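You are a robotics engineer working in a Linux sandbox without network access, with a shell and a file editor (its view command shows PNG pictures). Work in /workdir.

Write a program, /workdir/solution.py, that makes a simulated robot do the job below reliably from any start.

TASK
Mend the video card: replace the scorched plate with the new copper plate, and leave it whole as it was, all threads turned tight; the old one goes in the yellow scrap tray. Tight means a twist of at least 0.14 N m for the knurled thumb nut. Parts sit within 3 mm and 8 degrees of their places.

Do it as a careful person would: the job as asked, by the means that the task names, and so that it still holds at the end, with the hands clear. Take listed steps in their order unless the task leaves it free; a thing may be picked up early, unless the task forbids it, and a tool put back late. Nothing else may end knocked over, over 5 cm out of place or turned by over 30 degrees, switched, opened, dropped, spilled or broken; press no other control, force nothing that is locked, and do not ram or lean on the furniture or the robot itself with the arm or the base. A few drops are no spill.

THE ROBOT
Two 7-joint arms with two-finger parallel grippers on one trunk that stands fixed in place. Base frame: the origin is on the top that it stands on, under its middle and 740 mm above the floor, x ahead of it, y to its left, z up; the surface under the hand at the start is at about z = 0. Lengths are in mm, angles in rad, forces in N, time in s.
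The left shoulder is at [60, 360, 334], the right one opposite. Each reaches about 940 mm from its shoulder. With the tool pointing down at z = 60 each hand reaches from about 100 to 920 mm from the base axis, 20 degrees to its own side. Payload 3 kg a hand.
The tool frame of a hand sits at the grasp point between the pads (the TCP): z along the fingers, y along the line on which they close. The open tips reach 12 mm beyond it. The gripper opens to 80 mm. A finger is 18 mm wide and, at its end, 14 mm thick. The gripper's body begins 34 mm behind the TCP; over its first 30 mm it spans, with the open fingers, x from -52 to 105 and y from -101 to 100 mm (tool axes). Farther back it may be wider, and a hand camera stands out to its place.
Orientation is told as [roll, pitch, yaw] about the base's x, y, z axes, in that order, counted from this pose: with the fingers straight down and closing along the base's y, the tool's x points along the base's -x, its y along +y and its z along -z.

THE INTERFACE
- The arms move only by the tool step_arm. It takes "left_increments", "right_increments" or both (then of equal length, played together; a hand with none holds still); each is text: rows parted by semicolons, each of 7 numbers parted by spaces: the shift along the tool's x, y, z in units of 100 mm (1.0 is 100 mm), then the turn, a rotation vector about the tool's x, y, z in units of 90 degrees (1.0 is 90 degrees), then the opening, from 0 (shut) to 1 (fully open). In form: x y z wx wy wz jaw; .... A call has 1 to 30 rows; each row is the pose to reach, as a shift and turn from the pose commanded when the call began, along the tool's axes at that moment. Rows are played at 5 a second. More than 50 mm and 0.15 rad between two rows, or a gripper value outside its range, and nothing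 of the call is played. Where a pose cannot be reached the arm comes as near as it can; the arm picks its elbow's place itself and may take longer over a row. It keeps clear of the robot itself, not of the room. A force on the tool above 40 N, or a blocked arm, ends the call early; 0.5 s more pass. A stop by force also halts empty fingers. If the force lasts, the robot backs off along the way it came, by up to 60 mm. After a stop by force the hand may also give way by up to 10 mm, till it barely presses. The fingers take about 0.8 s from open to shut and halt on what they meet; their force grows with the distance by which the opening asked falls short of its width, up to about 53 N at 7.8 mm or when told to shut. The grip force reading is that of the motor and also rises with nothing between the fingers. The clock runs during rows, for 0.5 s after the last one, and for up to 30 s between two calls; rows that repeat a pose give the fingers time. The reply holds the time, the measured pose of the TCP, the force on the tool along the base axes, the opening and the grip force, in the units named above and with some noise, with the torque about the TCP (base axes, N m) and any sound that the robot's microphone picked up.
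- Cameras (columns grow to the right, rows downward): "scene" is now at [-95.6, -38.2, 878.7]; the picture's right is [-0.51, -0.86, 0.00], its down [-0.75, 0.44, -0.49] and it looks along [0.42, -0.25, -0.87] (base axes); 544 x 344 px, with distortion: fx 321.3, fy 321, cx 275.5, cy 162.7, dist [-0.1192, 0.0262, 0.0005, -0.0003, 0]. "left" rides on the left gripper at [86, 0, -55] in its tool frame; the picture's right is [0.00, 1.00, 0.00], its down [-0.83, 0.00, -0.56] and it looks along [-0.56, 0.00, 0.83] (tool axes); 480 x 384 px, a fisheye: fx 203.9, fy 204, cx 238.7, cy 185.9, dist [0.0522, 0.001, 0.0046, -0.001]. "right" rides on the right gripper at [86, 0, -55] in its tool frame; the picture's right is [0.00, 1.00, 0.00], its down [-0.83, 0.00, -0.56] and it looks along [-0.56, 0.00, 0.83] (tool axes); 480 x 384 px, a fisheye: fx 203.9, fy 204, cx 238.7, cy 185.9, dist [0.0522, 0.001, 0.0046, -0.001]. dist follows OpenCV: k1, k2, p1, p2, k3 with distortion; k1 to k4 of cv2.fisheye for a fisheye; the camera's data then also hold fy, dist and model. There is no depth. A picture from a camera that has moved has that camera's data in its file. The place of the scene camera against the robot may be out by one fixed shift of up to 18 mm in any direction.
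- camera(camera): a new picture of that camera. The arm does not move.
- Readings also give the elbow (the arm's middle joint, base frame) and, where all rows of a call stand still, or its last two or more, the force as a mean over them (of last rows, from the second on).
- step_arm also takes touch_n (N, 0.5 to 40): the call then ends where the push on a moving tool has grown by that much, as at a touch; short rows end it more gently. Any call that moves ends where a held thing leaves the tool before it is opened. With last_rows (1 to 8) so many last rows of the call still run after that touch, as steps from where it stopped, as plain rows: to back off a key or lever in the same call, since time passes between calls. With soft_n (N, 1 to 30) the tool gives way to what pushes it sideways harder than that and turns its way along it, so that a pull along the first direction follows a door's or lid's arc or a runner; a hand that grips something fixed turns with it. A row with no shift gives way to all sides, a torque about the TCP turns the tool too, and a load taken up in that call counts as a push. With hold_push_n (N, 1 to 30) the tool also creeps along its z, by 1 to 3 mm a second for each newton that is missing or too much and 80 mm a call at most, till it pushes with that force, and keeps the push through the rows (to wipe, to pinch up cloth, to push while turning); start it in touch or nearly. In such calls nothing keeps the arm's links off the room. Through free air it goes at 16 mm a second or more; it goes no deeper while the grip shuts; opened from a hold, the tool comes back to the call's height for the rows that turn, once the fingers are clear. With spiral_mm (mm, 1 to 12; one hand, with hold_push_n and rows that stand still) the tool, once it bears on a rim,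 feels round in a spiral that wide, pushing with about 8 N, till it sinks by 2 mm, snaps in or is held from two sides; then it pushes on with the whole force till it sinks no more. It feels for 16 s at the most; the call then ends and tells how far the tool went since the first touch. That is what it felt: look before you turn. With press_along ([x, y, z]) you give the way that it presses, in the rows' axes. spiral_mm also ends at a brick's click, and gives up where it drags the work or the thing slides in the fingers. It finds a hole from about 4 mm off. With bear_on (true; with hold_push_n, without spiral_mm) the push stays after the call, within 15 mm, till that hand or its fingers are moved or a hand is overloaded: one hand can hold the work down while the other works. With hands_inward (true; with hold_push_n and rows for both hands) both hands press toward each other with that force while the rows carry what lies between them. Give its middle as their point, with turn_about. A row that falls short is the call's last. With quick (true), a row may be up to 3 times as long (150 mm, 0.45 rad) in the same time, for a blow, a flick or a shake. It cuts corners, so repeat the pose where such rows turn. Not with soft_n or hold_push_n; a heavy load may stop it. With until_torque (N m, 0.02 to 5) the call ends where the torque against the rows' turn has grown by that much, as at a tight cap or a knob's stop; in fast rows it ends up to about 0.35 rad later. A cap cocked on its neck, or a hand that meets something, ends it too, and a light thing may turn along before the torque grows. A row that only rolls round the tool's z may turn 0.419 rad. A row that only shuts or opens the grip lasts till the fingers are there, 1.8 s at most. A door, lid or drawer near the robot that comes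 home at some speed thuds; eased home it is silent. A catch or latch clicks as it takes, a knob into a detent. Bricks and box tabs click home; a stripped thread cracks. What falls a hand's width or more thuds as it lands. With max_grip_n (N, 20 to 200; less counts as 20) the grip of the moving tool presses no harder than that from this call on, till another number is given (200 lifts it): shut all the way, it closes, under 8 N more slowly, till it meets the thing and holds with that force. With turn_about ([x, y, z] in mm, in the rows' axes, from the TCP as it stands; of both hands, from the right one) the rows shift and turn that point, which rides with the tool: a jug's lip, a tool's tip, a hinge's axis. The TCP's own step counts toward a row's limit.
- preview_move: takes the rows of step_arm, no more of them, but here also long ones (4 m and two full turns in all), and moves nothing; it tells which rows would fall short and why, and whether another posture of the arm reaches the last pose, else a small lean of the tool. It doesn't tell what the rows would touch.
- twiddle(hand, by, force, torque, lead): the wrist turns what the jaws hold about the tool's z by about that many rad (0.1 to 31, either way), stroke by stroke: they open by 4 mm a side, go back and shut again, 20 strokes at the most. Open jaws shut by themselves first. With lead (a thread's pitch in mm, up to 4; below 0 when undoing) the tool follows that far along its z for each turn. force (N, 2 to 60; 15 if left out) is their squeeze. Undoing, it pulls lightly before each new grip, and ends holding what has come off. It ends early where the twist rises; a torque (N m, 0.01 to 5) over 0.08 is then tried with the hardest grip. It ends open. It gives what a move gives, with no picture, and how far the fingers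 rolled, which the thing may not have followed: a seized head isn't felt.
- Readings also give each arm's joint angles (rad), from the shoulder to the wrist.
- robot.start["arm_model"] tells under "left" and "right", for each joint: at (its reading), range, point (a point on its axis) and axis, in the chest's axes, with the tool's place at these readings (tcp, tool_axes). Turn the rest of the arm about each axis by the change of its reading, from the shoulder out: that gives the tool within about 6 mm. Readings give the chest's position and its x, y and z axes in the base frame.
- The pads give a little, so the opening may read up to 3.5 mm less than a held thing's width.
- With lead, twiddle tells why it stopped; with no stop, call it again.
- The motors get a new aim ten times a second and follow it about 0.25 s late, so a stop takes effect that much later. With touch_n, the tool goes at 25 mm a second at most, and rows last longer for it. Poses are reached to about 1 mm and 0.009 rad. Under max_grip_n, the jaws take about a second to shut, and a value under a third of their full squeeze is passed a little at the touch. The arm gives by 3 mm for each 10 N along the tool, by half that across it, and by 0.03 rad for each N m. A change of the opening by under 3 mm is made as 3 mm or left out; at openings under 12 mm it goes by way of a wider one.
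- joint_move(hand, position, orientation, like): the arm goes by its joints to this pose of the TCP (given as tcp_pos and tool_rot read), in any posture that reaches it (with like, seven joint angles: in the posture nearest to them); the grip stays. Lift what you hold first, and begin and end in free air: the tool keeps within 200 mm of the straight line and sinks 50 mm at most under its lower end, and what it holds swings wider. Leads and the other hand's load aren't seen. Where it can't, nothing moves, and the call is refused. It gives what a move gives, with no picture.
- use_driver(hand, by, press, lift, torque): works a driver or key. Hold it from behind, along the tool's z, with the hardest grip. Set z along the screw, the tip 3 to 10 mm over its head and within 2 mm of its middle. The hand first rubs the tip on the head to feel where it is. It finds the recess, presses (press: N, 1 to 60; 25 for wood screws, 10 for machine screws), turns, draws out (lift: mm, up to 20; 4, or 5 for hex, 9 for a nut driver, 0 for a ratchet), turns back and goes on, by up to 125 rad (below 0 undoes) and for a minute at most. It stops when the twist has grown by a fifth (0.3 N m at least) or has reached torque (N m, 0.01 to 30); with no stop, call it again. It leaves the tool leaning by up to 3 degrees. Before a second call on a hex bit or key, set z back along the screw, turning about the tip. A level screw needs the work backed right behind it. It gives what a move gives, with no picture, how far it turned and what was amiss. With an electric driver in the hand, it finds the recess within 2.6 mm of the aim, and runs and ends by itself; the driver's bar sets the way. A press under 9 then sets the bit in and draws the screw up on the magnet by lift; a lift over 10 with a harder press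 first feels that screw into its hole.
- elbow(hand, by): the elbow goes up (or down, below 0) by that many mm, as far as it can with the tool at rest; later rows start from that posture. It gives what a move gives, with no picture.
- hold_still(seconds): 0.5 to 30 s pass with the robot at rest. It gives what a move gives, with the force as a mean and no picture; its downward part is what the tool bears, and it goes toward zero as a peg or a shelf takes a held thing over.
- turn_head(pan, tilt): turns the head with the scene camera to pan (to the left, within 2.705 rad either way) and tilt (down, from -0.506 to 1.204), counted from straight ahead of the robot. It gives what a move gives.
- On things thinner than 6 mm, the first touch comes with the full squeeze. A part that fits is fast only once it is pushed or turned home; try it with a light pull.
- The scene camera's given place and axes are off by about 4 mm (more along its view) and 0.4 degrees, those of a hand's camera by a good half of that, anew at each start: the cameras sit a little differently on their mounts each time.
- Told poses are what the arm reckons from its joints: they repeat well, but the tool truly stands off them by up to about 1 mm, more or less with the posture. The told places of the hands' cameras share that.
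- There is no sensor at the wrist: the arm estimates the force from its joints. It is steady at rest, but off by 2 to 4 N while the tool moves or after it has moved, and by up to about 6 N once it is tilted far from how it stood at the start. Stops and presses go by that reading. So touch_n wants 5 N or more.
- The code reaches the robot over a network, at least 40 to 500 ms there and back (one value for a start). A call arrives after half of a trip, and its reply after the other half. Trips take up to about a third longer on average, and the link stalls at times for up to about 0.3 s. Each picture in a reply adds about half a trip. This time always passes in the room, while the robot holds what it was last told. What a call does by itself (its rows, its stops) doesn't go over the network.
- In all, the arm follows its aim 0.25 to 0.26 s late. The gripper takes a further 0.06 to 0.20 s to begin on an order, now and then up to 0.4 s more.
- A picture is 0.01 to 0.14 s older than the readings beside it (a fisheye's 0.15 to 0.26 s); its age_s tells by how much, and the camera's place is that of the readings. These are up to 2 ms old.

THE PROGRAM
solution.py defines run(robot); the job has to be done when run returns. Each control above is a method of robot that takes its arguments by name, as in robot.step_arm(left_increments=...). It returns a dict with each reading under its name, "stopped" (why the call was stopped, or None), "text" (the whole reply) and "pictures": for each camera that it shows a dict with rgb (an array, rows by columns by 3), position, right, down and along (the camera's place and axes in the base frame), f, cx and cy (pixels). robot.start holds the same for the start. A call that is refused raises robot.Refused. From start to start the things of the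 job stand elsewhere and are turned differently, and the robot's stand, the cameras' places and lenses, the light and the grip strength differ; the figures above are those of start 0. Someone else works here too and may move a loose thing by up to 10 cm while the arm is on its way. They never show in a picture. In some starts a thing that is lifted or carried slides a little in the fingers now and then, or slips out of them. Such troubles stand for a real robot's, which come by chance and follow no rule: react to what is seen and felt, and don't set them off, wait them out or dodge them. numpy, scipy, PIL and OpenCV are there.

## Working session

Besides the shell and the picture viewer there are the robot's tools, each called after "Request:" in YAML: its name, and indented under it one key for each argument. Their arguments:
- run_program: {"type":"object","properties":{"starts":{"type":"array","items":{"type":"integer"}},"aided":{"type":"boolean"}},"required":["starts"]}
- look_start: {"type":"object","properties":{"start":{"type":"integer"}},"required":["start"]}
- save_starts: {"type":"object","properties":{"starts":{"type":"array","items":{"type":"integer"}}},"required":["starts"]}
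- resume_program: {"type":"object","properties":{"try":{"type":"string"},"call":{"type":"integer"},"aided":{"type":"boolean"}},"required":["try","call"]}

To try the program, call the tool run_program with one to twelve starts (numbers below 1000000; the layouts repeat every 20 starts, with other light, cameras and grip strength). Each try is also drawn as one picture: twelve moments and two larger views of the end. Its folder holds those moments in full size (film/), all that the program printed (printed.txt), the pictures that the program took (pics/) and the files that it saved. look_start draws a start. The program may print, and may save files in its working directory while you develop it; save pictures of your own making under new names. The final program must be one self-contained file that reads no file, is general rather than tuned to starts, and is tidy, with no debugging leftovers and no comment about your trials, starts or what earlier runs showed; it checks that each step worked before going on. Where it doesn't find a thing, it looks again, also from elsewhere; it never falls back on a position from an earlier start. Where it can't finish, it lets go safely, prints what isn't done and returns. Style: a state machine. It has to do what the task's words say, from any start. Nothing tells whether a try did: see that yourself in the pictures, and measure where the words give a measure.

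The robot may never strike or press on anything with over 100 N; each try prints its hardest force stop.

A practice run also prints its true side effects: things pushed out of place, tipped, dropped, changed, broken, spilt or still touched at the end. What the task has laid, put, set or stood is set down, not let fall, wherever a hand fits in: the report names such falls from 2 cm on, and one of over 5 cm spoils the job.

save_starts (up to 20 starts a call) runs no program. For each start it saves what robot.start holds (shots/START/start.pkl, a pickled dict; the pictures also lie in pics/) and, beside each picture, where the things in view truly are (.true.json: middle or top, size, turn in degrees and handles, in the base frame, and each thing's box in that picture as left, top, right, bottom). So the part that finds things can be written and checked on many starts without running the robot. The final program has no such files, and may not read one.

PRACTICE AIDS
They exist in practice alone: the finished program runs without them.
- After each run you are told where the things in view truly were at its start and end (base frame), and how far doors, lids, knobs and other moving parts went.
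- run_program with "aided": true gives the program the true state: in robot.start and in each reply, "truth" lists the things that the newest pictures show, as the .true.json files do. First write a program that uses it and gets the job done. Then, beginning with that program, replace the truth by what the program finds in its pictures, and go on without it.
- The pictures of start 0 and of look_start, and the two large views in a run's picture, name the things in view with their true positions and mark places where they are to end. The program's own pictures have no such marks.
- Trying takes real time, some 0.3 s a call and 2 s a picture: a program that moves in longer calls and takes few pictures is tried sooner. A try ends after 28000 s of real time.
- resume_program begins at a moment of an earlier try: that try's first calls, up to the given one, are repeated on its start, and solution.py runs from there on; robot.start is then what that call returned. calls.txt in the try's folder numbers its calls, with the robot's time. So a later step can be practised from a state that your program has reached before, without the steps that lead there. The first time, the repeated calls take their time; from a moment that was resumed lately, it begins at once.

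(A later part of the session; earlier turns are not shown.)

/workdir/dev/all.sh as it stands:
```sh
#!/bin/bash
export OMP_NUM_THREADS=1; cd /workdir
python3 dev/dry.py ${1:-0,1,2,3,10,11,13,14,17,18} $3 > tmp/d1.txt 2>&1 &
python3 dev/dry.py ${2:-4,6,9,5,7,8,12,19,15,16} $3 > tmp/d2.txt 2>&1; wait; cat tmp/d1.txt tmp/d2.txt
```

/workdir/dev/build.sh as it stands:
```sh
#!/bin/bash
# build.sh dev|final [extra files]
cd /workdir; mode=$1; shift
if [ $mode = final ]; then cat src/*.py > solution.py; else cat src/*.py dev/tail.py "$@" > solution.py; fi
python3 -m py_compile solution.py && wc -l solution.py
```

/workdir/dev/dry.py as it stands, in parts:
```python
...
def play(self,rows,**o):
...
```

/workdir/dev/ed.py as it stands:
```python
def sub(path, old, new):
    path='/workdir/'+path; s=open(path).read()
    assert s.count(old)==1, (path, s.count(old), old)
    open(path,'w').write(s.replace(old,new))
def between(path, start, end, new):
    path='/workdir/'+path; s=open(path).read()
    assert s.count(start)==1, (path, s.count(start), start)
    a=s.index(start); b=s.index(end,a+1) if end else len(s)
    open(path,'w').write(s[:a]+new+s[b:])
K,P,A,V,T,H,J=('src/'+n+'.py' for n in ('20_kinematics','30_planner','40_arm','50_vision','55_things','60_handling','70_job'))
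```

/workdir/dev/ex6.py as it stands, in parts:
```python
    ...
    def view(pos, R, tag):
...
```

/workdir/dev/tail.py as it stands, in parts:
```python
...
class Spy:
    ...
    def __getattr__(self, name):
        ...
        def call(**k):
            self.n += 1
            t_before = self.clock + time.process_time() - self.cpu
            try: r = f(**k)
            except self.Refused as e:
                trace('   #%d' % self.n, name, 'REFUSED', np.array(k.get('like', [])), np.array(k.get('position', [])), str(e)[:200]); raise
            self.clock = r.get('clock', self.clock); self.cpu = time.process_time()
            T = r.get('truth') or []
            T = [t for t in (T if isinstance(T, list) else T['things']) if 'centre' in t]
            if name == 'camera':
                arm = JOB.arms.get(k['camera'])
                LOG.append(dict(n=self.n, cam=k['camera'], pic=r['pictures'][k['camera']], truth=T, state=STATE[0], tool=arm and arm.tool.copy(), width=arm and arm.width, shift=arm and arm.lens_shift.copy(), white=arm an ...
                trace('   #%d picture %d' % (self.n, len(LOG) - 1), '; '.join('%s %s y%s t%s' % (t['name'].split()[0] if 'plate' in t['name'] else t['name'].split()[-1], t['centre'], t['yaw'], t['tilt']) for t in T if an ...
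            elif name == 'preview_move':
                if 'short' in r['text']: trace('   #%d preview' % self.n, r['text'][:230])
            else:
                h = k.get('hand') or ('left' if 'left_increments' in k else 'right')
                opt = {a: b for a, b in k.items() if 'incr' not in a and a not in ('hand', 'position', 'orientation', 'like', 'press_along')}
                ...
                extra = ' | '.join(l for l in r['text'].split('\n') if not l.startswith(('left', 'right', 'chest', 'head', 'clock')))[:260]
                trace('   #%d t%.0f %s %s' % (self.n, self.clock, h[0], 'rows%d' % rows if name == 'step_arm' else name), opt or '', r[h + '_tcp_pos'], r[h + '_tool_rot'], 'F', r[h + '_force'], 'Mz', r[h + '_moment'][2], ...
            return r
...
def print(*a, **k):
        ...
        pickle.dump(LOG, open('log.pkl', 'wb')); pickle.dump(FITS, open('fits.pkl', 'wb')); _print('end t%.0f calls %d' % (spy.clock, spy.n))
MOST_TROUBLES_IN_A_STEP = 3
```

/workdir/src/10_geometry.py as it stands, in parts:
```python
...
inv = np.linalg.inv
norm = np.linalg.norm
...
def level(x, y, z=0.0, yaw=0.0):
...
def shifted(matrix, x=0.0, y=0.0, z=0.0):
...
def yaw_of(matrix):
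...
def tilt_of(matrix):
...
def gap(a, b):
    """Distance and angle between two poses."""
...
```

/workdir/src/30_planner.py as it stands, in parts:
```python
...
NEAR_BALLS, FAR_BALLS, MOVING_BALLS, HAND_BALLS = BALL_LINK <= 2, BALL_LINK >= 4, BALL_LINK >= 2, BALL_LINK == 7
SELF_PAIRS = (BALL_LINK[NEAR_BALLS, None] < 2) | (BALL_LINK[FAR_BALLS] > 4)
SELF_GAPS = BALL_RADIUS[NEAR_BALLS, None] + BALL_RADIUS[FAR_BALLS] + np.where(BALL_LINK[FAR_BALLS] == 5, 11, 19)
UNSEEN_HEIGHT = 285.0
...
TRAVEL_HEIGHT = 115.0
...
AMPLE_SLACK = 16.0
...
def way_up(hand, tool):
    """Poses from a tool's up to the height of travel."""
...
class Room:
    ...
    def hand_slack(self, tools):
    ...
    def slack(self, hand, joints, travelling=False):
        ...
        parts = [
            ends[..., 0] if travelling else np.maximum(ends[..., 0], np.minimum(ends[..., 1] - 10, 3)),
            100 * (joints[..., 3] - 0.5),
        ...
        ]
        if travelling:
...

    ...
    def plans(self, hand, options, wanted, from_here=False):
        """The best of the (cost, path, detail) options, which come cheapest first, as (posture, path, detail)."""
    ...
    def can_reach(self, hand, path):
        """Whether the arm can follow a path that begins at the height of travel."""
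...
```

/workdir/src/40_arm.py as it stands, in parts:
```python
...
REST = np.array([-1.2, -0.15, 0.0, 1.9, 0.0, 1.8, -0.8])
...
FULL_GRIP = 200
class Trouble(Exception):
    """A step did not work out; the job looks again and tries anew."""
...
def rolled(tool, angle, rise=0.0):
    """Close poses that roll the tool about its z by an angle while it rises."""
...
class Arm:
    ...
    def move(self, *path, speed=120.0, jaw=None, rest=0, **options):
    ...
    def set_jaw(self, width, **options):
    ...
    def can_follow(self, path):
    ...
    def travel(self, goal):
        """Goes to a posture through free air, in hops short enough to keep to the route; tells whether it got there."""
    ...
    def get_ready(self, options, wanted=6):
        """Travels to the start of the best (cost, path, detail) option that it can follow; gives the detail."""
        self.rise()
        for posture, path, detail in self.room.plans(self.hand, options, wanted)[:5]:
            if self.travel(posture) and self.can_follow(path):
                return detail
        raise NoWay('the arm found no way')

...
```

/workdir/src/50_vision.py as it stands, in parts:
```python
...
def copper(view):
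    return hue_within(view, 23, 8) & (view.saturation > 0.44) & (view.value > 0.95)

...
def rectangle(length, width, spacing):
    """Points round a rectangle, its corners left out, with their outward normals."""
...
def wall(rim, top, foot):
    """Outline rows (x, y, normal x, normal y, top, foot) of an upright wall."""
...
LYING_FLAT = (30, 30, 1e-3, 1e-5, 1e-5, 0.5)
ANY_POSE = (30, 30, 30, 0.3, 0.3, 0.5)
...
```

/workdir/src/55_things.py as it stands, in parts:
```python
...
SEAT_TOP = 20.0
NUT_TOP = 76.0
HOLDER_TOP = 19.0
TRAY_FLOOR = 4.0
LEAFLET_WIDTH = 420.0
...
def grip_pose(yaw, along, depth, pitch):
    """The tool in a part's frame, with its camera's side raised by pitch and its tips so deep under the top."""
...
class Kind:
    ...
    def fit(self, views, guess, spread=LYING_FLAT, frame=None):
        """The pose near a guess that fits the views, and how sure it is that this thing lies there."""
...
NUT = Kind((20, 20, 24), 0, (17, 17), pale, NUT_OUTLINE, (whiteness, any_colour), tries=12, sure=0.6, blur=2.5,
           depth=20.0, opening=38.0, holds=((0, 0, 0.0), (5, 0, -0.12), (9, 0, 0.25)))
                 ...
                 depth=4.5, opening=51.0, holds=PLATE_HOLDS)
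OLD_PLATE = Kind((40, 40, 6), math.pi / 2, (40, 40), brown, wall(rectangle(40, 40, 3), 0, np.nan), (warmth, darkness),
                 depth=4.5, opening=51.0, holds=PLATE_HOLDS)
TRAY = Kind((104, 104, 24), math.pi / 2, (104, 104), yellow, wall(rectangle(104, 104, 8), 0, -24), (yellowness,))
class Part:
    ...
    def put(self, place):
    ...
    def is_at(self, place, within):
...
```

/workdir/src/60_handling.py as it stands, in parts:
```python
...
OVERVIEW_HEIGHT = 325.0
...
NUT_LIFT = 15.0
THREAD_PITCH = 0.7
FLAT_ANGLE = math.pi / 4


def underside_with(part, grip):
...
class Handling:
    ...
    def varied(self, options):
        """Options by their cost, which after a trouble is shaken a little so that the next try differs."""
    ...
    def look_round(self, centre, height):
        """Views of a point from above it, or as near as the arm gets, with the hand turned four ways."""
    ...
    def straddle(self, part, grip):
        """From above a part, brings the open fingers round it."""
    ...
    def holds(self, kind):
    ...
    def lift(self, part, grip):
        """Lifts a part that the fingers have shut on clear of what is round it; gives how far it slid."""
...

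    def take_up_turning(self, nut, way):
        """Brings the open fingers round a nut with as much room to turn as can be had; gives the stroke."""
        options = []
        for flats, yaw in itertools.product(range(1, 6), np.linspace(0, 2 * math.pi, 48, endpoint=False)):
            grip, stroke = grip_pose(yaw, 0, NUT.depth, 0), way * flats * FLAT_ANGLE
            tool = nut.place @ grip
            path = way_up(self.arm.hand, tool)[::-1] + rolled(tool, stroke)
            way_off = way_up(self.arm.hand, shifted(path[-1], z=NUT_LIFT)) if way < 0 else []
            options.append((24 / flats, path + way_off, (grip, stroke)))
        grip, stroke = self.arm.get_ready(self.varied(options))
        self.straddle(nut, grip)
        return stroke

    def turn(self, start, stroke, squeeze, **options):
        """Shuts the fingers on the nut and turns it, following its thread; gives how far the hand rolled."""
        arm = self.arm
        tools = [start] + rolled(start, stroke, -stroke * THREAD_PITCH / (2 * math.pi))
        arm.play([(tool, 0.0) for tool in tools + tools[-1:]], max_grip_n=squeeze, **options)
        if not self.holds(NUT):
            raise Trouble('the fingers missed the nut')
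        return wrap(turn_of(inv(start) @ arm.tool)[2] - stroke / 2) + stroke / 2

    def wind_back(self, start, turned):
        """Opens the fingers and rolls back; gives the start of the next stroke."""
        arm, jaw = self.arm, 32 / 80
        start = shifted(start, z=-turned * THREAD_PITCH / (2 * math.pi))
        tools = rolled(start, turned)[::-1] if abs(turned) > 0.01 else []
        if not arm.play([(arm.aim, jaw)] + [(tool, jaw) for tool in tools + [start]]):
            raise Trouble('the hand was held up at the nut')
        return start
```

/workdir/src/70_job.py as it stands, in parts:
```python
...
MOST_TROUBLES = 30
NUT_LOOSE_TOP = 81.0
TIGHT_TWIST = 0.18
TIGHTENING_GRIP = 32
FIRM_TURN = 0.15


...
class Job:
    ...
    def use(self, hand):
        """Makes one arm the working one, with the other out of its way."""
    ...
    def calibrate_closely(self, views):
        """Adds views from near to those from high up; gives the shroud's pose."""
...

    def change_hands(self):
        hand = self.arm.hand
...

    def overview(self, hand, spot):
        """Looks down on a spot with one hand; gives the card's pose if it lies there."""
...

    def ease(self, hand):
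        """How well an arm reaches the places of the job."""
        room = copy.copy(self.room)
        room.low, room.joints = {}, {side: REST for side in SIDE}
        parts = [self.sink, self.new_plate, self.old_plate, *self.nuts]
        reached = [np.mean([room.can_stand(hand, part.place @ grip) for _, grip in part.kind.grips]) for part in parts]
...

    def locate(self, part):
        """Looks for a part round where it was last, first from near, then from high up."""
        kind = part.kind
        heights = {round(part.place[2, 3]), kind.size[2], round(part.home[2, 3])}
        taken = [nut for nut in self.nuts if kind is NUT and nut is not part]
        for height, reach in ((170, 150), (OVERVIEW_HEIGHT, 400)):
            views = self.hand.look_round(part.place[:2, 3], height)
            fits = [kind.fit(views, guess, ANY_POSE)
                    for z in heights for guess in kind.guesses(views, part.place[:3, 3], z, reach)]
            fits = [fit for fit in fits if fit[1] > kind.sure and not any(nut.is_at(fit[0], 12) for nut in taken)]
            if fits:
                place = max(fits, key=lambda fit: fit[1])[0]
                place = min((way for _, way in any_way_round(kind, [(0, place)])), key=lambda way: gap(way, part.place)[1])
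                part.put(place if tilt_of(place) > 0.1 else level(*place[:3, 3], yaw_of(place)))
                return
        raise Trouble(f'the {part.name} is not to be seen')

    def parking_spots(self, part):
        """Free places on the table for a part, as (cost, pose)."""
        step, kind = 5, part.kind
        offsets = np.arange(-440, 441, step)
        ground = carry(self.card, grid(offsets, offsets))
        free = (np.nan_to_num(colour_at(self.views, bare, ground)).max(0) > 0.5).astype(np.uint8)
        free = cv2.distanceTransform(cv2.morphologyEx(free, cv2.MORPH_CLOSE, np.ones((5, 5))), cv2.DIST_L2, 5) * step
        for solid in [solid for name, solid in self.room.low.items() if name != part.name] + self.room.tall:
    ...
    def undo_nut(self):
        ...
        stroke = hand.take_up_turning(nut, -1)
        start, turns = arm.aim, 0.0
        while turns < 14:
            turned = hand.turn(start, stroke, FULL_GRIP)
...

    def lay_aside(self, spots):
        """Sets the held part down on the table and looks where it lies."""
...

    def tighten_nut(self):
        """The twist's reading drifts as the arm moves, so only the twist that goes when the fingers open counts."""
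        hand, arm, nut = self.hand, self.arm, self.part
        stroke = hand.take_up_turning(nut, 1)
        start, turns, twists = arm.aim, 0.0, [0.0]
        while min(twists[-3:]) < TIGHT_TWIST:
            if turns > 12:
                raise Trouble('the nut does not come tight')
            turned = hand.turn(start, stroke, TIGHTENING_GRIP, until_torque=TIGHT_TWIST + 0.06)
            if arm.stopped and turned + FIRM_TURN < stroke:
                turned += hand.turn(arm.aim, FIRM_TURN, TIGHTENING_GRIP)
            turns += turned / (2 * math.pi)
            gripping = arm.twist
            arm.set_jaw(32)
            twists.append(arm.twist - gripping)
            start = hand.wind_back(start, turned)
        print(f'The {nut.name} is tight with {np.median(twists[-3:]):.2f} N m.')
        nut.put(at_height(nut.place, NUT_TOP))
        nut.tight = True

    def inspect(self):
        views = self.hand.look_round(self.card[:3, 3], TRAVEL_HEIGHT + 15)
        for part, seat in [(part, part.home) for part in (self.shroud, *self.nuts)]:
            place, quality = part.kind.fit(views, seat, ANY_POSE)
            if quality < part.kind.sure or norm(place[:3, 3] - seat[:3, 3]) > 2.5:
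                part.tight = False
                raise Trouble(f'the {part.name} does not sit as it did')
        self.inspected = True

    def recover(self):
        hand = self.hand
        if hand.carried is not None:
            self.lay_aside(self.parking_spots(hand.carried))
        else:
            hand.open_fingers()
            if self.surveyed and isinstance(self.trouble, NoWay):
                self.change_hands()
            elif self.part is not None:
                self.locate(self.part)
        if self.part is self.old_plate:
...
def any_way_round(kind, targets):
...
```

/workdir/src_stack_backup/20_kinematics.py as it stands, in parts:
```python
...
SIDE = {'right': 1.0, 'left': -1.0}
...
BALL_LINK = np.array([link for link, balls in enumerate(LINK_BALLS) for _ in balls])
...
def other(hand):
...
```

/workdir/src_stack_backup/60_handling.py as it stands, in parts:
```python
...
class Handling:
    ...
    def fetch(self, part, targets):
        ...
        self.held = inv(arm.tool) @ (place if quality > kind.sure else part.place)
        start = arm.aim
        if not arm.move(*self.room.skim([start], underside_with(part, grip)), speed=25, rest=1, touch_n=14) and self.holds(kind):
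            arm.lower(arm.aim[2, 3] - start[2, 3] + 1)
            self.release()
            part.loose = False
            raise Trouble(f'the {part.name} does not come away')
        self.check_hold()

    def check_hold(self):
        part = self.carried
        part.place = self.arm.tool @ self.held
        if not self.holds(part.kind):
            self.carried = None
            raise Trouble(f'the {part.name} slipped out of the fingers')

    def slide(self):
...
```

```bash
cd /workdir; cat > tmp/e1.py <<'E'
exec(open('/workdir/dev/ed.py').read())
sub(V,"(view.saturation > 0.44) & (view.value > 0.95)","(view.saturation > 0.46) & (view.value > 0.55)")
sub(P,"np.where(BALL_LINK[FAR_BALLS] == 5, 11, 19)","np.choose(BALL_LINK[FAR_BALLS] - 4, (24, 11, 0, 19))")
sub(P,"np.minimum(ends[..., 1] - 10, 3))","np.minimum(ends[..., 1] - 10, 9))")
sub(A,"""        for posture, path, detail in self.room.plans(self.hand, options, wanted)[:5]:
            if self.travel(posture) and self.can_follow(path):
                return detail
""","""        plans = self.room.plans(self.hand, options, wanted)
        for _ in range(min(6, len(plans))):
            posture, path, detail = plans.pop(0)
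            if self.travel(posture) and self.can_follow(path):
                return detail
            plans.sort(key=lambda plan: np.abs(plan[0] - posture).max() < 0.4)
""")
sub(T,"""wall(rectangle(40, 40, 3), 0, np.nan), (warmth, darkness),
                 depth""","""wall(rectangle(40, 40, 3), 0, np.nan), (warmth, darkness),
                 blur=2.0, depth""")
sub(T,"NUT_TOP = 76.0\n","NUT_TOP = 76.0\nNUT_LOOSE_TOP = 81.0\n")
between(H,"    def take_up_turning",None,'''    def take_up_turning(self, nut, way):
        """Brings the open fingers round a nut with as much room to turn as can be had; gives the stroke."""
        options = []
        for flats, yaw in itertools.product(range(1, 6), np.linspace(0, 2 * math.pi, 48, endpoint=False)):
            grip, stroke = grip_pose(yaw, 0, NUT.depth, 0), way * flats * FLAT_ANGLE
            tool = nut.place @ grip
            turning = [tool] + rolled(tool, stroke)
            want = max(0.0, AMPLE_SLACK - self.room.hand_slack(turning).min())
            path = way_up(self.arm.hand, tool)[:0:-1] + turning + turning[-2::-1]
            way_off = turning[1:] + way_up(self.arm.hand, shifted(turning[-1], z=NUT_LIFT)) if way < 0 else []
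            options.append((24 / flats + want, path + way_off, (grip, stroke)))
        grip, stroke = self.arm.get_ready(self.varied(options))
        self.straddle(nut, grip)
        return stroke

    def turn(self, nut, start, stroke, squeeze):
        """Shuts the fingers on a nut and turns it as far as its thread leads; gives the start of the next stroke."""
        top = nut.place[2, 3]
        rise = np.clip(top - stroke * THREAD_PITCH / (2 * math.pi), NUT_TOP, NUT_LOOSE_TOP) - top
        tools = [start] + rolled(start, stroke, rise)
        arrived = self.arm.play([(tool, 0.0) for tool in tools + tools[-1:]], max_grip_n=squeeze)
        if not arrived or not self.holds(NUT):
            raise Trouble(f'the fingers could not turn the {nut.name}')
        nut.put(shifted(nut.place, z=rise))
        return shifted(start, z=rise)

    def wind_back(self, start, stroke):
        """Opens the fingers and rolls back to the start of a stroke."""
        tools = [self.arm.aim] + rolled(start, stroke)[-2::-1] + [start]
        if not self.arm.play([(tool, TURNING_GAP / 80) for tool in tools]):
            raise Trouble('the hand was held up at the nut')
''')
sub(H,"FLAT_ANGLE = math.pi / 4\n","FLAT_ANGLE = math.pi / 4\nTURNING_GAP = 32.0\n")
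sub(J,"""NUT_LOOSE_TOP = 81.0
TIGHT_TWIST = 0.18
TIGHTENING_GRIP = 32
FIRM_TURN = 0.15
""","""MOST_TURNS = 14
TIGHT_TWIST = 0.17
TIGHTENING_GRIP = 32
""")
between(J,"        start, turns = arm.aim, 0.0\n        while turns < 14","    def lay_aside",'''        start = arm.aim
        for _ in np.arange(0, MOST_TURNS, -stroke / (2 * math.pi)):
            start = hand.turn(nut, start, stroke, FULL_GRIP)
            if nut.place[2, 3] > NUT_LOOSE_TOP - 1:
                gripped, z = arm.aim, arm.tool[2, 3]
                if arm.move(shifted(gripped, z=5), speed=5, rest=1, touch_n=12) and arm.tool[2, 3] - z > 3:
                    grip = grip_pose(0, 0, NUT.depth, 0)
                    nut.put(arm.tool @ inv(grip))
                    hand.lift(nut, grip)
                    return
                arm.move(gripped)
            hand.wind_back(start, stroke)
        raise Trouble('the nut does not come off')

''')
between(J,"    def tighten_nut","    def recover",'''    def tighten_nut(self):
        """Turns till the pads slip round the nut, which they do well before its thread would strip.

        The twist's reading drifts as the arm moves, so only the twist that goes when the fingers open counts.
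        It rises and falls as the pads pass the nut's corners, so the strokes differ in length.
        """
        hand, arm, nut = self.hand, self.arm, self.part
        longest = hand.take_up_turning(nut, 1)
        start, turns, twists = arm.aim, 0.0, []
        while sum(twist > TIGHT_TWIST for twist in twists) < 3:
            if turns > MOST_TURNS:
                raise Trouble('the nut does not come tight')
            seated = nut.place[2, 3] < NUT_TOP + 1
            stroke = longest - seated * (len(twists) % 3) * FLAT_ANGLE / 3
            start = hand.turn(nut, start, stroke, TIGHTENING_GRIP + 4 * max(0.0, turns - 10))
            turns += stroke / (2 * math.pi)
            gripping = arm.twist
            arm.set_jaw(TURNING_GAP)
            twists.append(gripping - arm.twist)
            hand.wind_back(start, stroke)
        print(f'The {nut.name} is tight with {sorted(twists)[-2]:.2f} N m.')
        nut.put(nut.home)
        nut.tight = True

    def inspect(self):
        views = self.hand.look_round(self.card[:3, 3], TRAVEL_HEIGHT + 15)
        for part in (*self.nuts, self.shroud):
            place, quality = part.kind.fit(views, part.home, ANY_POSE)
            if quality < part.kind.sure or norm(place[:3, 3] - part.home[:3, 3]) > 2.5:
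                self.part, part.tight = part, False
                raise Trouble(f'the {part.name} does not sit as it did')
        self.inspected = True

''')
between(J,"    def locate","    def parking_spots",'''    def locate(self, part):
        """Looks for a part round where it was last, first from near, then from high up.

        It is taken to lie flat at a height that is known unless another pose fits clearly better.
        """
        kind = part.kind
        heights = {round(part.place[2, 3]), kind.size[2], round(part.home[2, 3])}
        taken = [nut for nut in self.nuts if kind is NUT and nut is not part]
        for height, reach in ((170, 150), (OVERVIEW_HEIGHT, 400)):
            views, fits = self.hand.look_round(part.place[:2, 3], height), []
            guesses = [guess for z in heights for guess in kind.guesses(views, part.place[:3, 3], z, reach)]
            for guess in [level(*part.place[:3, 3], yaw_of(part.place))] + guesses:
                for spread, doubt in ((LYING_FLAT, 0.0), (ANY_POSE, 0.12)):
                    place, quality = kind.fit(views, guess, spread)
                    if quality > kind.sure and not any(nut.is_at(place, 12) for nut in taken):
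                        fits.append((quality - doubt, place))
            if fits:
                place = max(fits, key=lambda fit: fit[0])[1]
                place = min((way for _, way in any_way_round(kind, [(0, place)])), key=lambda way: gap(way, part.place)[1])
                part.put(place if tilt_of(place) > 0.12 else level(*place[:3, 3], yaw_of(place)))
                return
        raise Trouble(f'the {part.name} is not to be seen')

''')
between(J,"    def change_hands","    def overview",'''    def change_hands(self, part):
        """Lets the other arm go on if it can reach a part."""
        hand, room = self.arm.hand, self.room_at_rest()
        if not any(room.can_reach(other(hand), way_up(other(hand), part.place @ grip)[::-1]) for _, grip in part.kind.grips):
            return
        self.use(other(hand))
        try:
            if not self.arm.calibrated:
                self.calibrate_closely(self.hand.look_round(self.shroud.place[:3, 3], OVERVIEW_HEIGHT))
        except Trouble:
            self.use(hand)

''')
sub(J,'''    def ease(self, hand):
        """How well an arm reaches the places of the job."""
        room = copy.copy(self.room)
        room.low, room.joints = {}, {side: REST for side in SIDE}
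        parts =''','''    def room_at_rest(self):
        """The room with nothing low on the table and the arms out of each other's way."""
        room = copy.copy(self.room)
        room.low, room.joints = {}, {side: REST for side in SIDE}
        return room

    def ease(self, hand):
        """How well an arm reaches the places of the job."""
        room = self.room_at_rest()
        parts =''')
sub(J,"""            if self.surveyed and isinstance(self.trouble, NoWay):
                self.change_hands()
            elif self.part is not None:
""","""            if self.part is not None and isinstance(self.trouble, NoWay):
                self.change_hands(self.part)
            elif self.part is not None:
""")
TL='dev/tail.py'
sub(TL,"""            self.n += 1
""","""            self.n += 1
            if self.clock > TIME_CAP: raise SystemError('time cap')
""")
sub(TL,"""(r[h + '_joint angles'], 'dev %.2f' % np.abs(np.array(k['like']) - r[h + '_joint angles']).max()) if name == 'joint_move' else '', extra)""","""np.array(r[h + '_joint angles']), 'dev %.2f' % np.abs(np.array(k['like']) - r[h + '_joint angles']).max() if name == 'joint_move' else '', extra)""")
sub(TL,"MOST_TROUBLES_IN_A_STEP = 3","MOST_TROUBLES_IN_A_STEP = 4\nTIME_CAP = 1700")
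E
python3 tmp/e1.py && dev/build.sh dev && time dev/all.sh
```

```text
1882 solution.py
0 right UNDO_NUT0 TROUBLE the arm found no way 2s
0 left UNDO_NUT0 TROUBLE the arm found no way 1s
0 left UNDO_NUT F-/20/8/2s <left>
1 right UNDO_NUT0 TROUBLE the arm found no way 2s
1 left UNDO_NUT0 TROUBLE the arm found no way 1s
1 left UNDO_NUT F-/20/8/12s <left>
2 right UNDO_NUT0 TROUBLE the arm found no way 2s
2 left UNDO_NUT0 TROUBLE the arm found no way 1s
2 left UNDO_NUT F-/19/8/2s <left>
3 right UNDO_NUT0 TROUBLE the arm found no way 2s
3 left UNDO_NUT0 TROUBLE the arm found no way 1s
3 left UNDO_NUT F-/21/8/2s <left>
10 right UNDO_NUT0 TROUBLE the arm found no way 2s
10 left UNDO_NUT0 TROUBLE the arm found no way 1s
10 left UNDO_NUT F-/20/8/2s <left>
11 right DONE F+/15/15/1s F+/4/9/8s F+/0/9/6s F+/3/2/2s F+/0/1/1s F+/3/-2/5s F+/4/3/2s n/5/2/3s n/2/3/2s F+/6/3/1s !F-/16/1/5s F-/3/9/5s F+/11/11/2s F+/9/9/4s F+/1/17/5s F+/6/13/0s
13 right DONE F+/17/15/1s F+/4/9/8s F+/0/9/7s F+/4/2/3s F+/0/2/2s !n/22/-2/2s F-/10/1/2s n/13/2/6s n/1/4/3s F-/14/1/4s !F-/21/1/2s F-/4/9/5s F+/13/11/6s F+/10/9/5s F+/1/17/5s F+/6/13/0s
14 right DONE F+/17/15/1s F+/4/9/8s F+/0/9/6s F+/3/2/2s F+/0/2/1s F+/4/1/5s F+/4/3/2s n/4/2/3s n/2/3/2s !F+/7/7/2s !F-/16/1/2s F-/6/9/2s F+/11/11/3s F+/7/9/7s F+/5/20/6s F+/5/13/0s
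17 right DONE F-/17/16/3s F+/13/9/26s F+/0/9/7s F+/3/2/2s F+/0/1/3s !F-/12/-2/3s F-/4/2/3s Sn/10/-1000/2s n/3/3/1s !F+/10/7/2s F+/10/1/1s F+/4/8/2s F+/2/11/1s F+/3/9/4s F+/1/21/5s F+/8/15/1s
18 right SEAT_COOLER TROUBLE the arm found no way HIGH 0s
18 left SEAT_COOLER TROUBLE the arm found no way HIGH 0s
18 left SEAT_COOLER F+/19/17/1s F+/4/-2/2s F+/0/-2/4s F+/4/4/12s F+/0/2/2s !F-/21/-51/2s F-/5/8/2s F-/4/0/1s !F-/19/1/19s F-/4/2/1s <left>
4 left DONE F+/15/11/1s F+/1/9/9s F+/0/9/6s F+/3/9/11s F+/0/9/1s F+/3/9/5s F+/2/9/3s !n/12/15/7s F+/8/9/3s F+/4/9/2s n/4/8/1s F+/4/14/1s F+/3/14/7s F+/1/9/6s F+/1/12/6s F+/9/10/1s
6 left DONE F+/15/11/1s F+/1/9/9s F+/0/9/2s F+/3/9/10s F+/0/9/1s F+/3/9/2s F+/3/9/3s F-/10/9/3s n/7/9/1s n/3/9/1s n/2/8/1s F+/5/14/3s F+/1/9/6s F+/3/14/2s F+/1/15/6s F+/8/9/1s
9 left DONE F+/15/11/1s F+/1/9/9s F+/0/9/3s F+/3/9/11s F+/0/9/1s F+/3/8/2s F+/3/9/3s F-/11/9/3s F-/9/3/2s n/7/9/1s n/9/8/1s n/3/9/3s F+/4/9/7s F+/3/9/6s F+/1/12/6s F+/9/10/1s
5 left DONE n/12/16/1s n/3/20/2s n/0/52/3s F+/5/9/10s F+/0/9/0s n/4/9/2s n/2/22/1s n/1/19/2s n/3/-0/1s n/2/22/1s n/4/9/1s F+/4/20/1s F+/1/19/6s n/7/20/1s n/1/42/1s n/8/18/0s
7 left DONE n/12/16/1s n/3/20/2s n/0/28/1s F+/5/9/9s F+/0/9/1s n/3/7/1s n/3/22/1s n/3/19/2s n/2/19/1s n/2/22/1s F+/5/9/1s F+/3/11/4s F+/1/14/7s n/6/15/1s n/1/35/1s n/8/19/0s
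8 left DONE n/12/16/1s n/3/20/2s n/0/39/3s F+/5/9/10s F+/0/9/0s n/4/19/3s n/3/16/1s n/2/19/2s n/2/19/1s n/2/16/1s n/4/22/1s F+/3/20/1s F+/1/19/6s n/6/20/1s n/1/42/1s n/7/19/0s
12 left DONE n/12/16/1s n/3/20/2s n/0/28/1s F+/5/9/10s F+/0/9/1s n/3/7/2s n/3/22/1s n/3/19/2s n/2/19/1s n/2/22/1s F+/5/9/1s F+/3/11/4s F+/1/14/6s n/6/15/1s n/1/35/1s n/8/19/0s
19 right DONE n/12/27/1s F+/5/9/9s F+/0/9/1s n/7/19/2s n/0/16/0s n/3/14/1s n/2/12/1s n/2/9/3s F+/3/5/1s n/6/14/1s n/4/14/1s n/3/19/1s n/1/41/1s n/5/9/4s F+/3/9/6s n/8/9/0s
15 right UNDO_NUT1 TROUBLE the arm found no way 98s
15 left UNDO_NUT1 TROUBLE the arm found no way 80s
15 left UNDO_NUT F-/23/1/3s n/7/-7/3s n/2/-5/5s <left>
16 right UNDO_NUT1 TROUBLE the arm found no way 2s
16 left DONE F+/14/16/1s n/4/9/1s n/0/9/3s <left> n/6/10/2s n/0/12/1s n/2/7/2s n/1/10/2s n/2/11/5s n/3/7/2s n/1/9/1s n/2/7/1s n/2/17/1s n/1/17/0s n/2/18/1s n/1/27/0s n/5/32/0s
real	9m30.120s
user	15m26.908s
sys	0m10.432s
```

```bash
cd /workdir; cat dev/why.py; cat dev/w2.py; grep -n "UNDO_NUT" -A8 runs/023_start0/trace.txt | cut -c1-200 | head -24
```

```text
exec(open("/workdir/dev/top.py").read())
def fixed_terms(R,balls,radius):
    u=balls[...,2]-radius; T={}
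    T['unseen']=np.maximum(u-UNSEEN_HEIGHT,WORK_RADIUS-norm(balls[...,:2]-R.work,axis=-1)-radius); T['table']=4*(u-12); T['mast']=mast_distance(balls)-radius-7
    for side in SIDE: T['col'+side[0]]=np.maximum(norm(balls[...,:2]-shoulder(side)[:2],axis=-1)-BASE_KEEP_OUT,balls[...,2]-190)-radius
    for k,f in enumerate(BASE_FEET): T['foot%d'%k]=f.distance(balls)-radius-20
    for k,f in enumerate(R.tall): T['leaf%d'%k]=f.distance(balls)-radius-8
    for k,f in R.low.items(): T[k]=5*(f.distance(balls)-radius)
    return T
def worst(R,hand,q):
    if np.isnan(q).any(): return 'nan'
    balls,tcp,down=arm_shape(hand,q)
    own=distances(balls[NEAR_BALLS],balls[FAR_BALLS])-SELF_GAPS
    T={'q%d'%(k+1):v for k,v in enumerate(200*np.minimum(q-JOINT_LOW,JOINT_HIGH-q)-8)}; k2=sorted(T,key=T.get); T[k2[0]]=max(T[k2[0]],min(T[k2[1]]-10,3)); T['own']=own[SELF_PAIRS].min(); T['straight']=100*(q[3]-.5)
    T['partner']=((distances(balls[MOVING_BALLS],arm_shape(other(hand),R.joints[other(hand)])[0])-BALL_RADIUS).min(-1)-BALL_RADIUS[MOVING_BALLS]-25).min()
    for k,v in fixed_terms(R,balls[MOVING_BALLS],BALL_RADIUS[MOVING_BALLS]).items(): T[k+'/L%d'%BALL_LINK[MOVING_BALLS][v.argmin()]]=v.min()
    k=min(T,key=T.get); return '%s %.0f'%(k,T[k])
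def why(R,hand,path,here=None):
    tools=path[:1]+densify(path,30,0.3); hs=R.hand_slack(tools)
    if hs.min()<=0:
        k=hs.argmin(); T=fixed_terms(R,carry(tools[k],BALL_CENTRE[HAND_BALLS]),BALL_RADIUS[HAND_BALLS]); n=min(T,key=lambda n:T[n].min())
        return 'hand %s %.0f at %d/%d %s'%(n,hs.min(),k,len(tools),tools[k][:3,3].round())
    P=postures_at(hand,tools[0]) if here is None else here[None]
    if here is None:
        P=P[np.abs(P[:,2])<2.3]
        if not len(P): return 'no posture'
        s=R.slack(hand,P,True)
        if s.max()<=0: return 'start '+worst(R,hand,P[s.argmax()])+' (%.0f)'%s.max()
        P=P[s>0]
    C=follow(hand,P,tools); S=R.slack(hand,C); b=S.min(-1).argmax(); k=S[b].argmin()
    if S[b].min()<-900: b=(S>0).cumprod(1).sum(1).argmax(); k=(S[b]>0).argmin()
    return '%s %s at %d/%d %s %s (of %d)'%('OK' if S[b].min()>0 else 'path',worst(R,hand,C[b,k]),k,len(tools),tools[k][:3,3].round(),C[b,k],len(P))
LAST=[]; SWITCH[0]=not sys.argv[0].endswith('why.py')
_plans=Room.plans
def plans(s,hand,options,wanted,from_here=False):
    seen=[]
    def it():
        for o in options: seen.append(o); yield o
    r=_plans(s,hand,it(),wanted,from_here)
    LAST[:]=[copy.copy(s),dict(s.low),hand,seen,s.joints[hand].copy() if from_here else None,r]; return r
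Room.plans=plans
import inspect
_play=Arm.play
def play2(self,rows,**o):
    tools=densify([self.tool]+[t for t,_ in rows],30,0.3); c=follow(self.hand,[self.joints],tools)[0]; s=self.room.slack(self.hand,c)
    if s.min()<LOWEST[0]:
        k=s.argmin(); print('    low',[f.function for f in inspect.stack()[1:5]],worst(self.room,self.hand,c[k]),'%d/%d'%(k,len(c)),tools[k][:3,3].round(),'tilt %.2f'%tilt_of(tools[k]),c[k],'from',self.joints)
    return _play(self,rows,**o)
LOWEST=[-3]; Arm.play=play2
if __name__=='__main__' and sys.argv[0].endswith('why.py'):
    for a in sys.argv[1].split(','):
        job,card=dry(int(a.rstrip('lr')),{'l':'left','r':'right'}.get(a[-1]),verbose=False)
        R,low,hand,seen,here,r=LAST; R.low=low; n=int(sys.argv[2]) if len(sys.argv)>2 else 15
        print('  options',len(seen),'found',len(r),'here',here)
        out=[(c,why(R,hand,p,here)) for c,p,d in seen[:400]]
        import collections; print('  ',collections.Counter(' '.join(w.split()[:2]) for c,w in out).most_common(8))
        out=[o for o in out if not o[1].startswith('hand')] or out
        for c,w in out[::max(1,len(out)//n)]: print('   %.1f'%c,w)
exec(open("/workdir/dev/why.py").read().split("if __name__")[0])
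SWITCH[0]=False; LOWEST[0]=-99
for a in sys.argv[1].split(','):
    job,card=dry(int(a.rstrip('lr')),{'l':'left','r':'right'}.get(a[-1]),verbose=False)
    R,H,part,hand=job.room,job.hand,job.part,job.arm.hand
    print({k:(rep(inv(card)@inv(b.to_box))[[0,1,5]].round()) for k,b in R.low.items()})
    R.low.pop(part.name,None)
    targets=job.tray_spots() if part is job.old_plate else any_way_round(NEW_PLATE,[(0,job.on_card(SEAT_TOP))])
    for c,g in part.kind.grips:
        f=part.place@g
        if H.clears_rim(f): print('pick',c,rep(g)[3:].round(),why(R,hand,way_up(hand,f)[::-1]))
        for _,t in targets[:4]:
            if H.clears_rim(f) and H.clears_rim(t@g) and why(R,hand,way_up(hand,f)[::-1]).startswith('OK'): print('     put',why(R,hand,H.way_down(part,g,t@g)))
62:== UNDO_NUT first nut right t82
63-  plans 16 0.8s [-1.46  0.18  1.56  2.81  2.76 -0.46  1.11] slack 3.0
64-   #52 t86 r joint_move  [329.1, -164.4, 135.8] [-0.288, -0.094, 1.786] F [0.2, -1.0, -0.2] Mz 0.03 w 80.0 ([-1.016, -0.145, 1.464, 2.66, -2.442, -0.25, 1.18], 'dev 0.03') 
65-   #53 t87 r joint_move  [365.0, -128.2, 139.8] [-0.375, -0.237, 1.351] F [0.6, -1.1, 0.0] Mz 0.04 w 80.0 ([-1.018, -0.201, 1.511, 2.651, -2.112, -0.126, 1.372], 'dev 0.14') 
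66-   #54 t89 r joint_move  [406.3, -125.0, 148.5] [-0.398, -0.365, 0.892] F [-0.1, 0.0, 0.0] Mz -0.14 w 80.0 ([-0.899, -0.209, 1.403, 2.707, -1.545, 0.052, 1.265], 'dev 0.04') 
67-   #55 t91 r joint_move  [435.7, -148.5, 156.6] [-0.354, -0.462, 0.399] F [0.5, -2.0, 1.3] Mz -0.03 w 80.0 ([-0.874, -0.314, 1.405, 2.738, -1.037, 0.141, 1.278], 'dev 0.01') 
68-   #56 t92 r joint_move  [443.0, -186.3, 160.0] [-0.252, -0.489, -0.129] F [-1.8, -0.4, 0.2] Mz -0.17 w 80.0 ([-0.824, -0.363, 1.382, 2.763, -0.56, 0.286, 1.3], 'dev 0.01') 
69-   #57 t94 r joint_move  [427.0, -219.8, 156.7] [-0.122, -0.425, -0.653] F [0.5, -0.4, 0.9] Mz -0.25 w 80.0 ([-0.771, -0.415, 1.351, 2.793, -0.089, 0.419, 1.328], 'dev 0.00') 
70-   #58 t96 r joint_move  [396.3, -233.5, 146.9] [-0.04, -0.267, -1.122] F [0.0, -1.9, 0.5] Mz -0.12 w 80.0 ([-0.721, -0.464, 1.325, 2.819, 0.368, 0.55, 1.361], 'dev 0.02') 
--
150:== UNDO_NUT second nut right t268
151-   #132 t270 r rows3  [360.4, -394.8, 115.3] [0.001, 0.0, -2.094] F [-0.6, -0.4, -0.2] Mz -0.21 w 38.1  
152-  plans 41 3.9s [-0.5   0.28  1.42  2.71  2.49 -0.47 -0.33] slack 3.0
153-   #133 t276 r joint_move  [310.6, -240.5, 119.9] [0.058, 0.014, -1.594] F [0.2, -1.7, -0.1] Mz -0.12 w 38.1 ([-0.714, 0.262, 1.361, 2.663, 2.463, -0.457, -0.295], 'dev 0.03') 
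154-   #134 t278 r joint_move  [244.5, -194.6, 114.8] [0.0, -0.003, -1.302] F [-0.4, 0.4, -0.5] Mz -0.19 w 38.1 ([-0.51, 0.298, 1.443, 2.721, 2.452, -0.483, -0.279], 'dev 0.05') 
155-   #136 t279 r rows3  [245.1, -194.8, 109.9] [-0.002, -0.001, -1.305] F [0.1, -0.3, 1.1] Mz -0.12 w 38.1  
156-   #137 picture 12 nut [245.0, -194.0, 64.0] y-90.0 t0; nut [361.0, -396.0, 12.0] y-2.0 t0
157-  fit NUT 1 [ 246.06 -194.93   76.     -0.     -0.    -89.71] q0.91 moved [ 0.08  0.69  0.   -0.   -0.   -0.  ]
158-   #138 t281 r rows1  [245.3, -194.9, 97.7] [-0.002, -0.001, -1.305] F [0.7, -0.5, 0.3] Mz -0.15 w 38.1  
```

```bash
cd /workdir; sed -i 's/T\[k2\[1\]\]-10,3)/T[k2[1]]-10,9)/' dev/why.py; OMP_NUM_THREADS=1 python3 dev/why.py 0 40 | cut -c1-220; sed -n 70,100p runs/023_start0/trace.txt | cut -c1-200
```

```text
0 right UNDO_NUT0 TROUBLE the arm found no way 2s
0 right UNDO_NUT F-/20/8/1s
  options 240 found 0 here None
   [('hand colr', 224), ('path own', 16)]
   12.0 path own -3 at 3/31 [ 245. -366.   68.] [ 0.69  0.15 -0.99  2.91 -2.44 -0.19 -0.21] (of 64)
   15.8 path own -4 at 3/31 [ 245. -366.   68.] [ 0.69  0.15 -1.    2.91 -2.43 -0.19 -0.08] (of 66)
   19.6 path own -3 at 3/31 [ 245. -366.   68.] [-2.46 -0.15  2.15  2.91 -2.44 -0.19 -0.34] (of 64)
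   23.4 path own -2 at 3/31 [ 245. -366.   68.] [ 0.68  0.15 -0.99  2.91 -2.44 -0.19  0.06] (of 66)
   24.0 path own -3 at 16/19 [ 245. -366.   83.] [-1.25  0.18  1.48  2.92  2.42 -0.27  0.94] (of 64)
   24.0 path own -3 at 3/19 [ 245. -366.   68.] [-2.46 -0.15  2.15  2.91 -2.44 -0.19 -0.34] (of 64)
   24.0 path own -2 at 3/19 [ 245. -366.   68.] [ 0.68  0.15 -0.98  2.91 -2.44 -0.19 -0.46] (of 68)
   24.0 path own -3 at 16/19 [ 245. -366.   83.] [-1.25  0.17  1.48  2.92  2.43 -0.27  0.54] (of 64)
   24.0 path own -3 at 16/19 [ 245. -366.   83.] [-1.25  0.18  1.49  2.92  2.42 -0.27  0.41] (of 64)
   24.0 path own -3 at 3/19 [ 245. -366.   68.] [-2.46 -0.15  2.15  2.91 -2.44 -0.19 -0.86] (of 66)
   24.0 path own -3 at 16/19 [ 245. -366.   83.] [-1.24  0.17  1.48  2.92  2.43 -0.27  0.14] (of 66)
   26.7 path own -2 at 3/31 [ 245. -366.   68.] [ 0.68  0.15 -0.98  2.91 -2.44 -0.19 -0.46] (of 68)
   27.8 path own -3 at 16/19 [ 245. -366.   83.] [ 1.9  -0.17 -1.66  2.92  2.43 -0.27  1.06] (of 66)
   31.6 path own -3 at 16/19 [ 245. -366.   83.] [-1.25  0.18  1.48  2.92  2.42 -0.27  0.02] (of 64)
   35.4 path own -2 at 3/19 [ 245. -366.   68.] [ 0.68  0.15 -0.99  2.91 -2.44 -0.19  0.06] (of 66)
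   38.7 path own -3 at 3/19 [ 245. -366.   68.] [ 0.69  0.15 -0.99  2.91 -2.44 -0.19 -1.25] (of 64)
   #58 t96 r joint_move  [396.3, -233.5, 146.9] [-0.04, -0.267, -1.122] F [0.0, -1.9, 0.5] Mz -0.12 w 80.0 ([-0.721, -0.464, 1.325, 2.819, 0.368, 0.55, 1.361], 'dev 0.02') 
   #59 t97 r joint_move  [428.9, -248.2, 142.3] [0.169, 0.019, -1.59] F [-0.6, -0.4, 0.6] Mz -0.19 w 80.0 ([-0.857, -0.326, 1.356, 2.819, 0.836, 0.34, 1.319], 'dev 0.02') 
   #60 t99 r joint_move  [442.3, -304.5, 138.9] [0.233, 0.229, -2.098] F [-0.4, -0.6, 0.1] Mz -0.02 w 80.0 ([-0.983, -0.183, 1.381, 2.819, 1.293, 0.126, 1.278], 'dev 0.04') 
   #61 t101 r joint_move  [409.0, -369.6, 125.7] [0.176, 0.305, -2.679] F [0.7, -0.5, -0.5] Mz -0.25 w 80.0 ([-1.169, -0.089, 1.473, 2.815, 1.796, -0.044, 1.22], 'dev 0.01') 
   #62 t103 r joint_move  [331.8, -399.9, 110.4] [0.084, 0.204, 3.011] F [0.6, -1.0, 1.5] Mz -0.19 w 80.0 ([-1.164, 0.026, 1.351, 2.798, 2.354, -0.237, 1.082], 'dev 0.16') 
   #63 t104 r joint_move  [246.3, -367.3, 114.5] [0.053, -0.079, 2.491] F [0.1, -0.8, -0.3] Mz -0.11 w 80.0 ([-1.466, 0.195, 1.571, 2.812, 2.728, -0.457, 1.147], 'dev 0.03') 
   #65 t106 r rows3  [245.6, -366.9, 110.2] [0.053, -0.08, 2.491] F [0.2, -0.7, 1.3] Mz -0.04 w 37.8  
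   #66 picture 9 nut [245.0, -194.0, 64.0] y-90.0 t0; nut [245.0, -366.0, 64.0] y-90.0 t0
  fit NUT 1 [ 245.87 -366.54   76.     -0.     -0.    -89.71] q0.97 moved [-0.32 -0.36  0.    0.   -0.   -0.  ]
   #67 t108 r rows1  [246.2, -367.4, 97.8] [0.05, -0.082, 2.491] F [-0.2, -0.5, 0.5] Mz -0.07 w 37.8  
   #68 t110 r rows9 {'touch_n': 7} [246.2, -366.7, 67.8] [0.004, -0.003, 2.491] F [-0.4, -0.2, 0.7] Mz -0.18 w 37.8  
   #69 t113 r rows6 {'max_grip_n': 200} [245.8, -364.7, 68.1] [0.002, 0.0, -2.226] F [-2.4, 9.1, 0.1] Mz -0.17 w 19.8  
   #70 t116 r rows6  [246.6, -366.8, 68.2] [0.0, -0.002, 2.477] F [-0.4, -0.6, -0.1] Mz -0.05 w 31.8  
   #71 t118 r rows6 {'max_grip_n': 200} [245.9, -364.4, 68.6] [-0.002, 0.002, -2.223] F [-1.4, 6.5, 0.7] Mz -0.18 w 19.8  
   #72 t121 r rows6  [245.9, -366.9, 68.4] [0.002, 0.002, 2.479] F [1.4, -1.3, -0.2] Mz -0.08 w 31.8  
   #73 t123 r rows6 {'max_grip_n': 200} [245.9, -364.6, 68.6] [0.0, 0.002, -2.218] F [-2.3, 4.4, 1.0] Mz -0.04 w 19.8  
   #74 t126 r rows6  [246.3, -367.1, 69.1] [-0.002, 0.002, 2.478] F [0.4, -0.3, 0.7] Mz -0.14 w 31.8  
   #75 t128 r rows6 {'max_grip_n': 200} [245.9, -364.6, 69.2] [-0.002, 0.002, -2.217] F [-0.7, 8.2, 0.3] Mz -0.09 w 19.8  
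   #76 t132 r rows6  [246.4, -367.2, 69.2] [0.003, 0.005, 2.475] F [-0.3, -0.2, 0.9] Mz -0.01 w 31.8  
   #77 t134 r rows6 {'max_grip_n': 200} [245.9, -364.7, 69.2] [-0.004, 0.004, -2.223] F [-0.6, 7.4, -0.4] Mz -0.19 w 19.8  
   #78 t137 r rows6  [246.2, -367.1, 69.4] [0.0, -0.002, 2.473] F [0.0, -1.1, -0.3] Mz 0.01 w 31.8  
   #79 t140 r rows6 {'max_grip_n': 200} [245.9, -364.5, 69.3] [-0.002, 0.0, -2.218] F [-0.2, 7.5, 0.6] Mz -0.09 w 19.8  
   #80 t142 r rows6  [246.6, -367.4, 69.3] [0.004, 0.003, 2.473] F [-0.4, -0.4, 0.8] Mz -0.01 w 31.8  
   #81 t145 r rows6 {'max_grip_n': 200} [245.4, -365.0, 69.2] [0.002, 0.004, -2.222] F [-1.7, 4.9, 0.5] Mz -0.03 w 19.8  
   #82 t148 r rows6  [246.2, -367.2, 69.0] [0.003, 0.0, 2.477] F [0.0, 0.0, 1.0] Mz 0.04 w 31.8  
   #83 t150 r rows6 {'max_grip_n': 200} [245.9, -364.6, 69.2] [0.002, 0.002, -2.215] F [-0.5, 9.2, 0.3] Mz -0.17 w 19.8  
   #84 t153 r rows6  [246.1, -367.0, 69.9] [-0.003, 0.003, 2.478] F [0.3, -0.7, 0.4] Mz -0.09 w 31.8  
   #85 t156 r rows6 {'max_grip_n': 200} [246.0, -364.6, 69.9] [-0.004, 0.004, -2.217] F [-2.3, 8.9, 0.3] Mz -0.28 w 19.9  
   #86 t159 r rows6  [246.1, -367.0, 69.5] [0.002, 0.004, 2.48] F [-0.4, 0.4, -0.4] Mz -0.16 w 31.9  
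   #87 t161 r rows6 {'max_grip_n': 200} [245.7, -364.6, 69.5] [0.0, 0.003, -2.22] F [-4.1, 5.4, 3.2] Mz -0.04 w 19.9  
   #88 t164 r rows6  [246.0, -367.1, 70.8] [0.004, 0.004, 2.48] F [-0.1, 0.2, 0.8] Mz -0.08 w 31.9  
```

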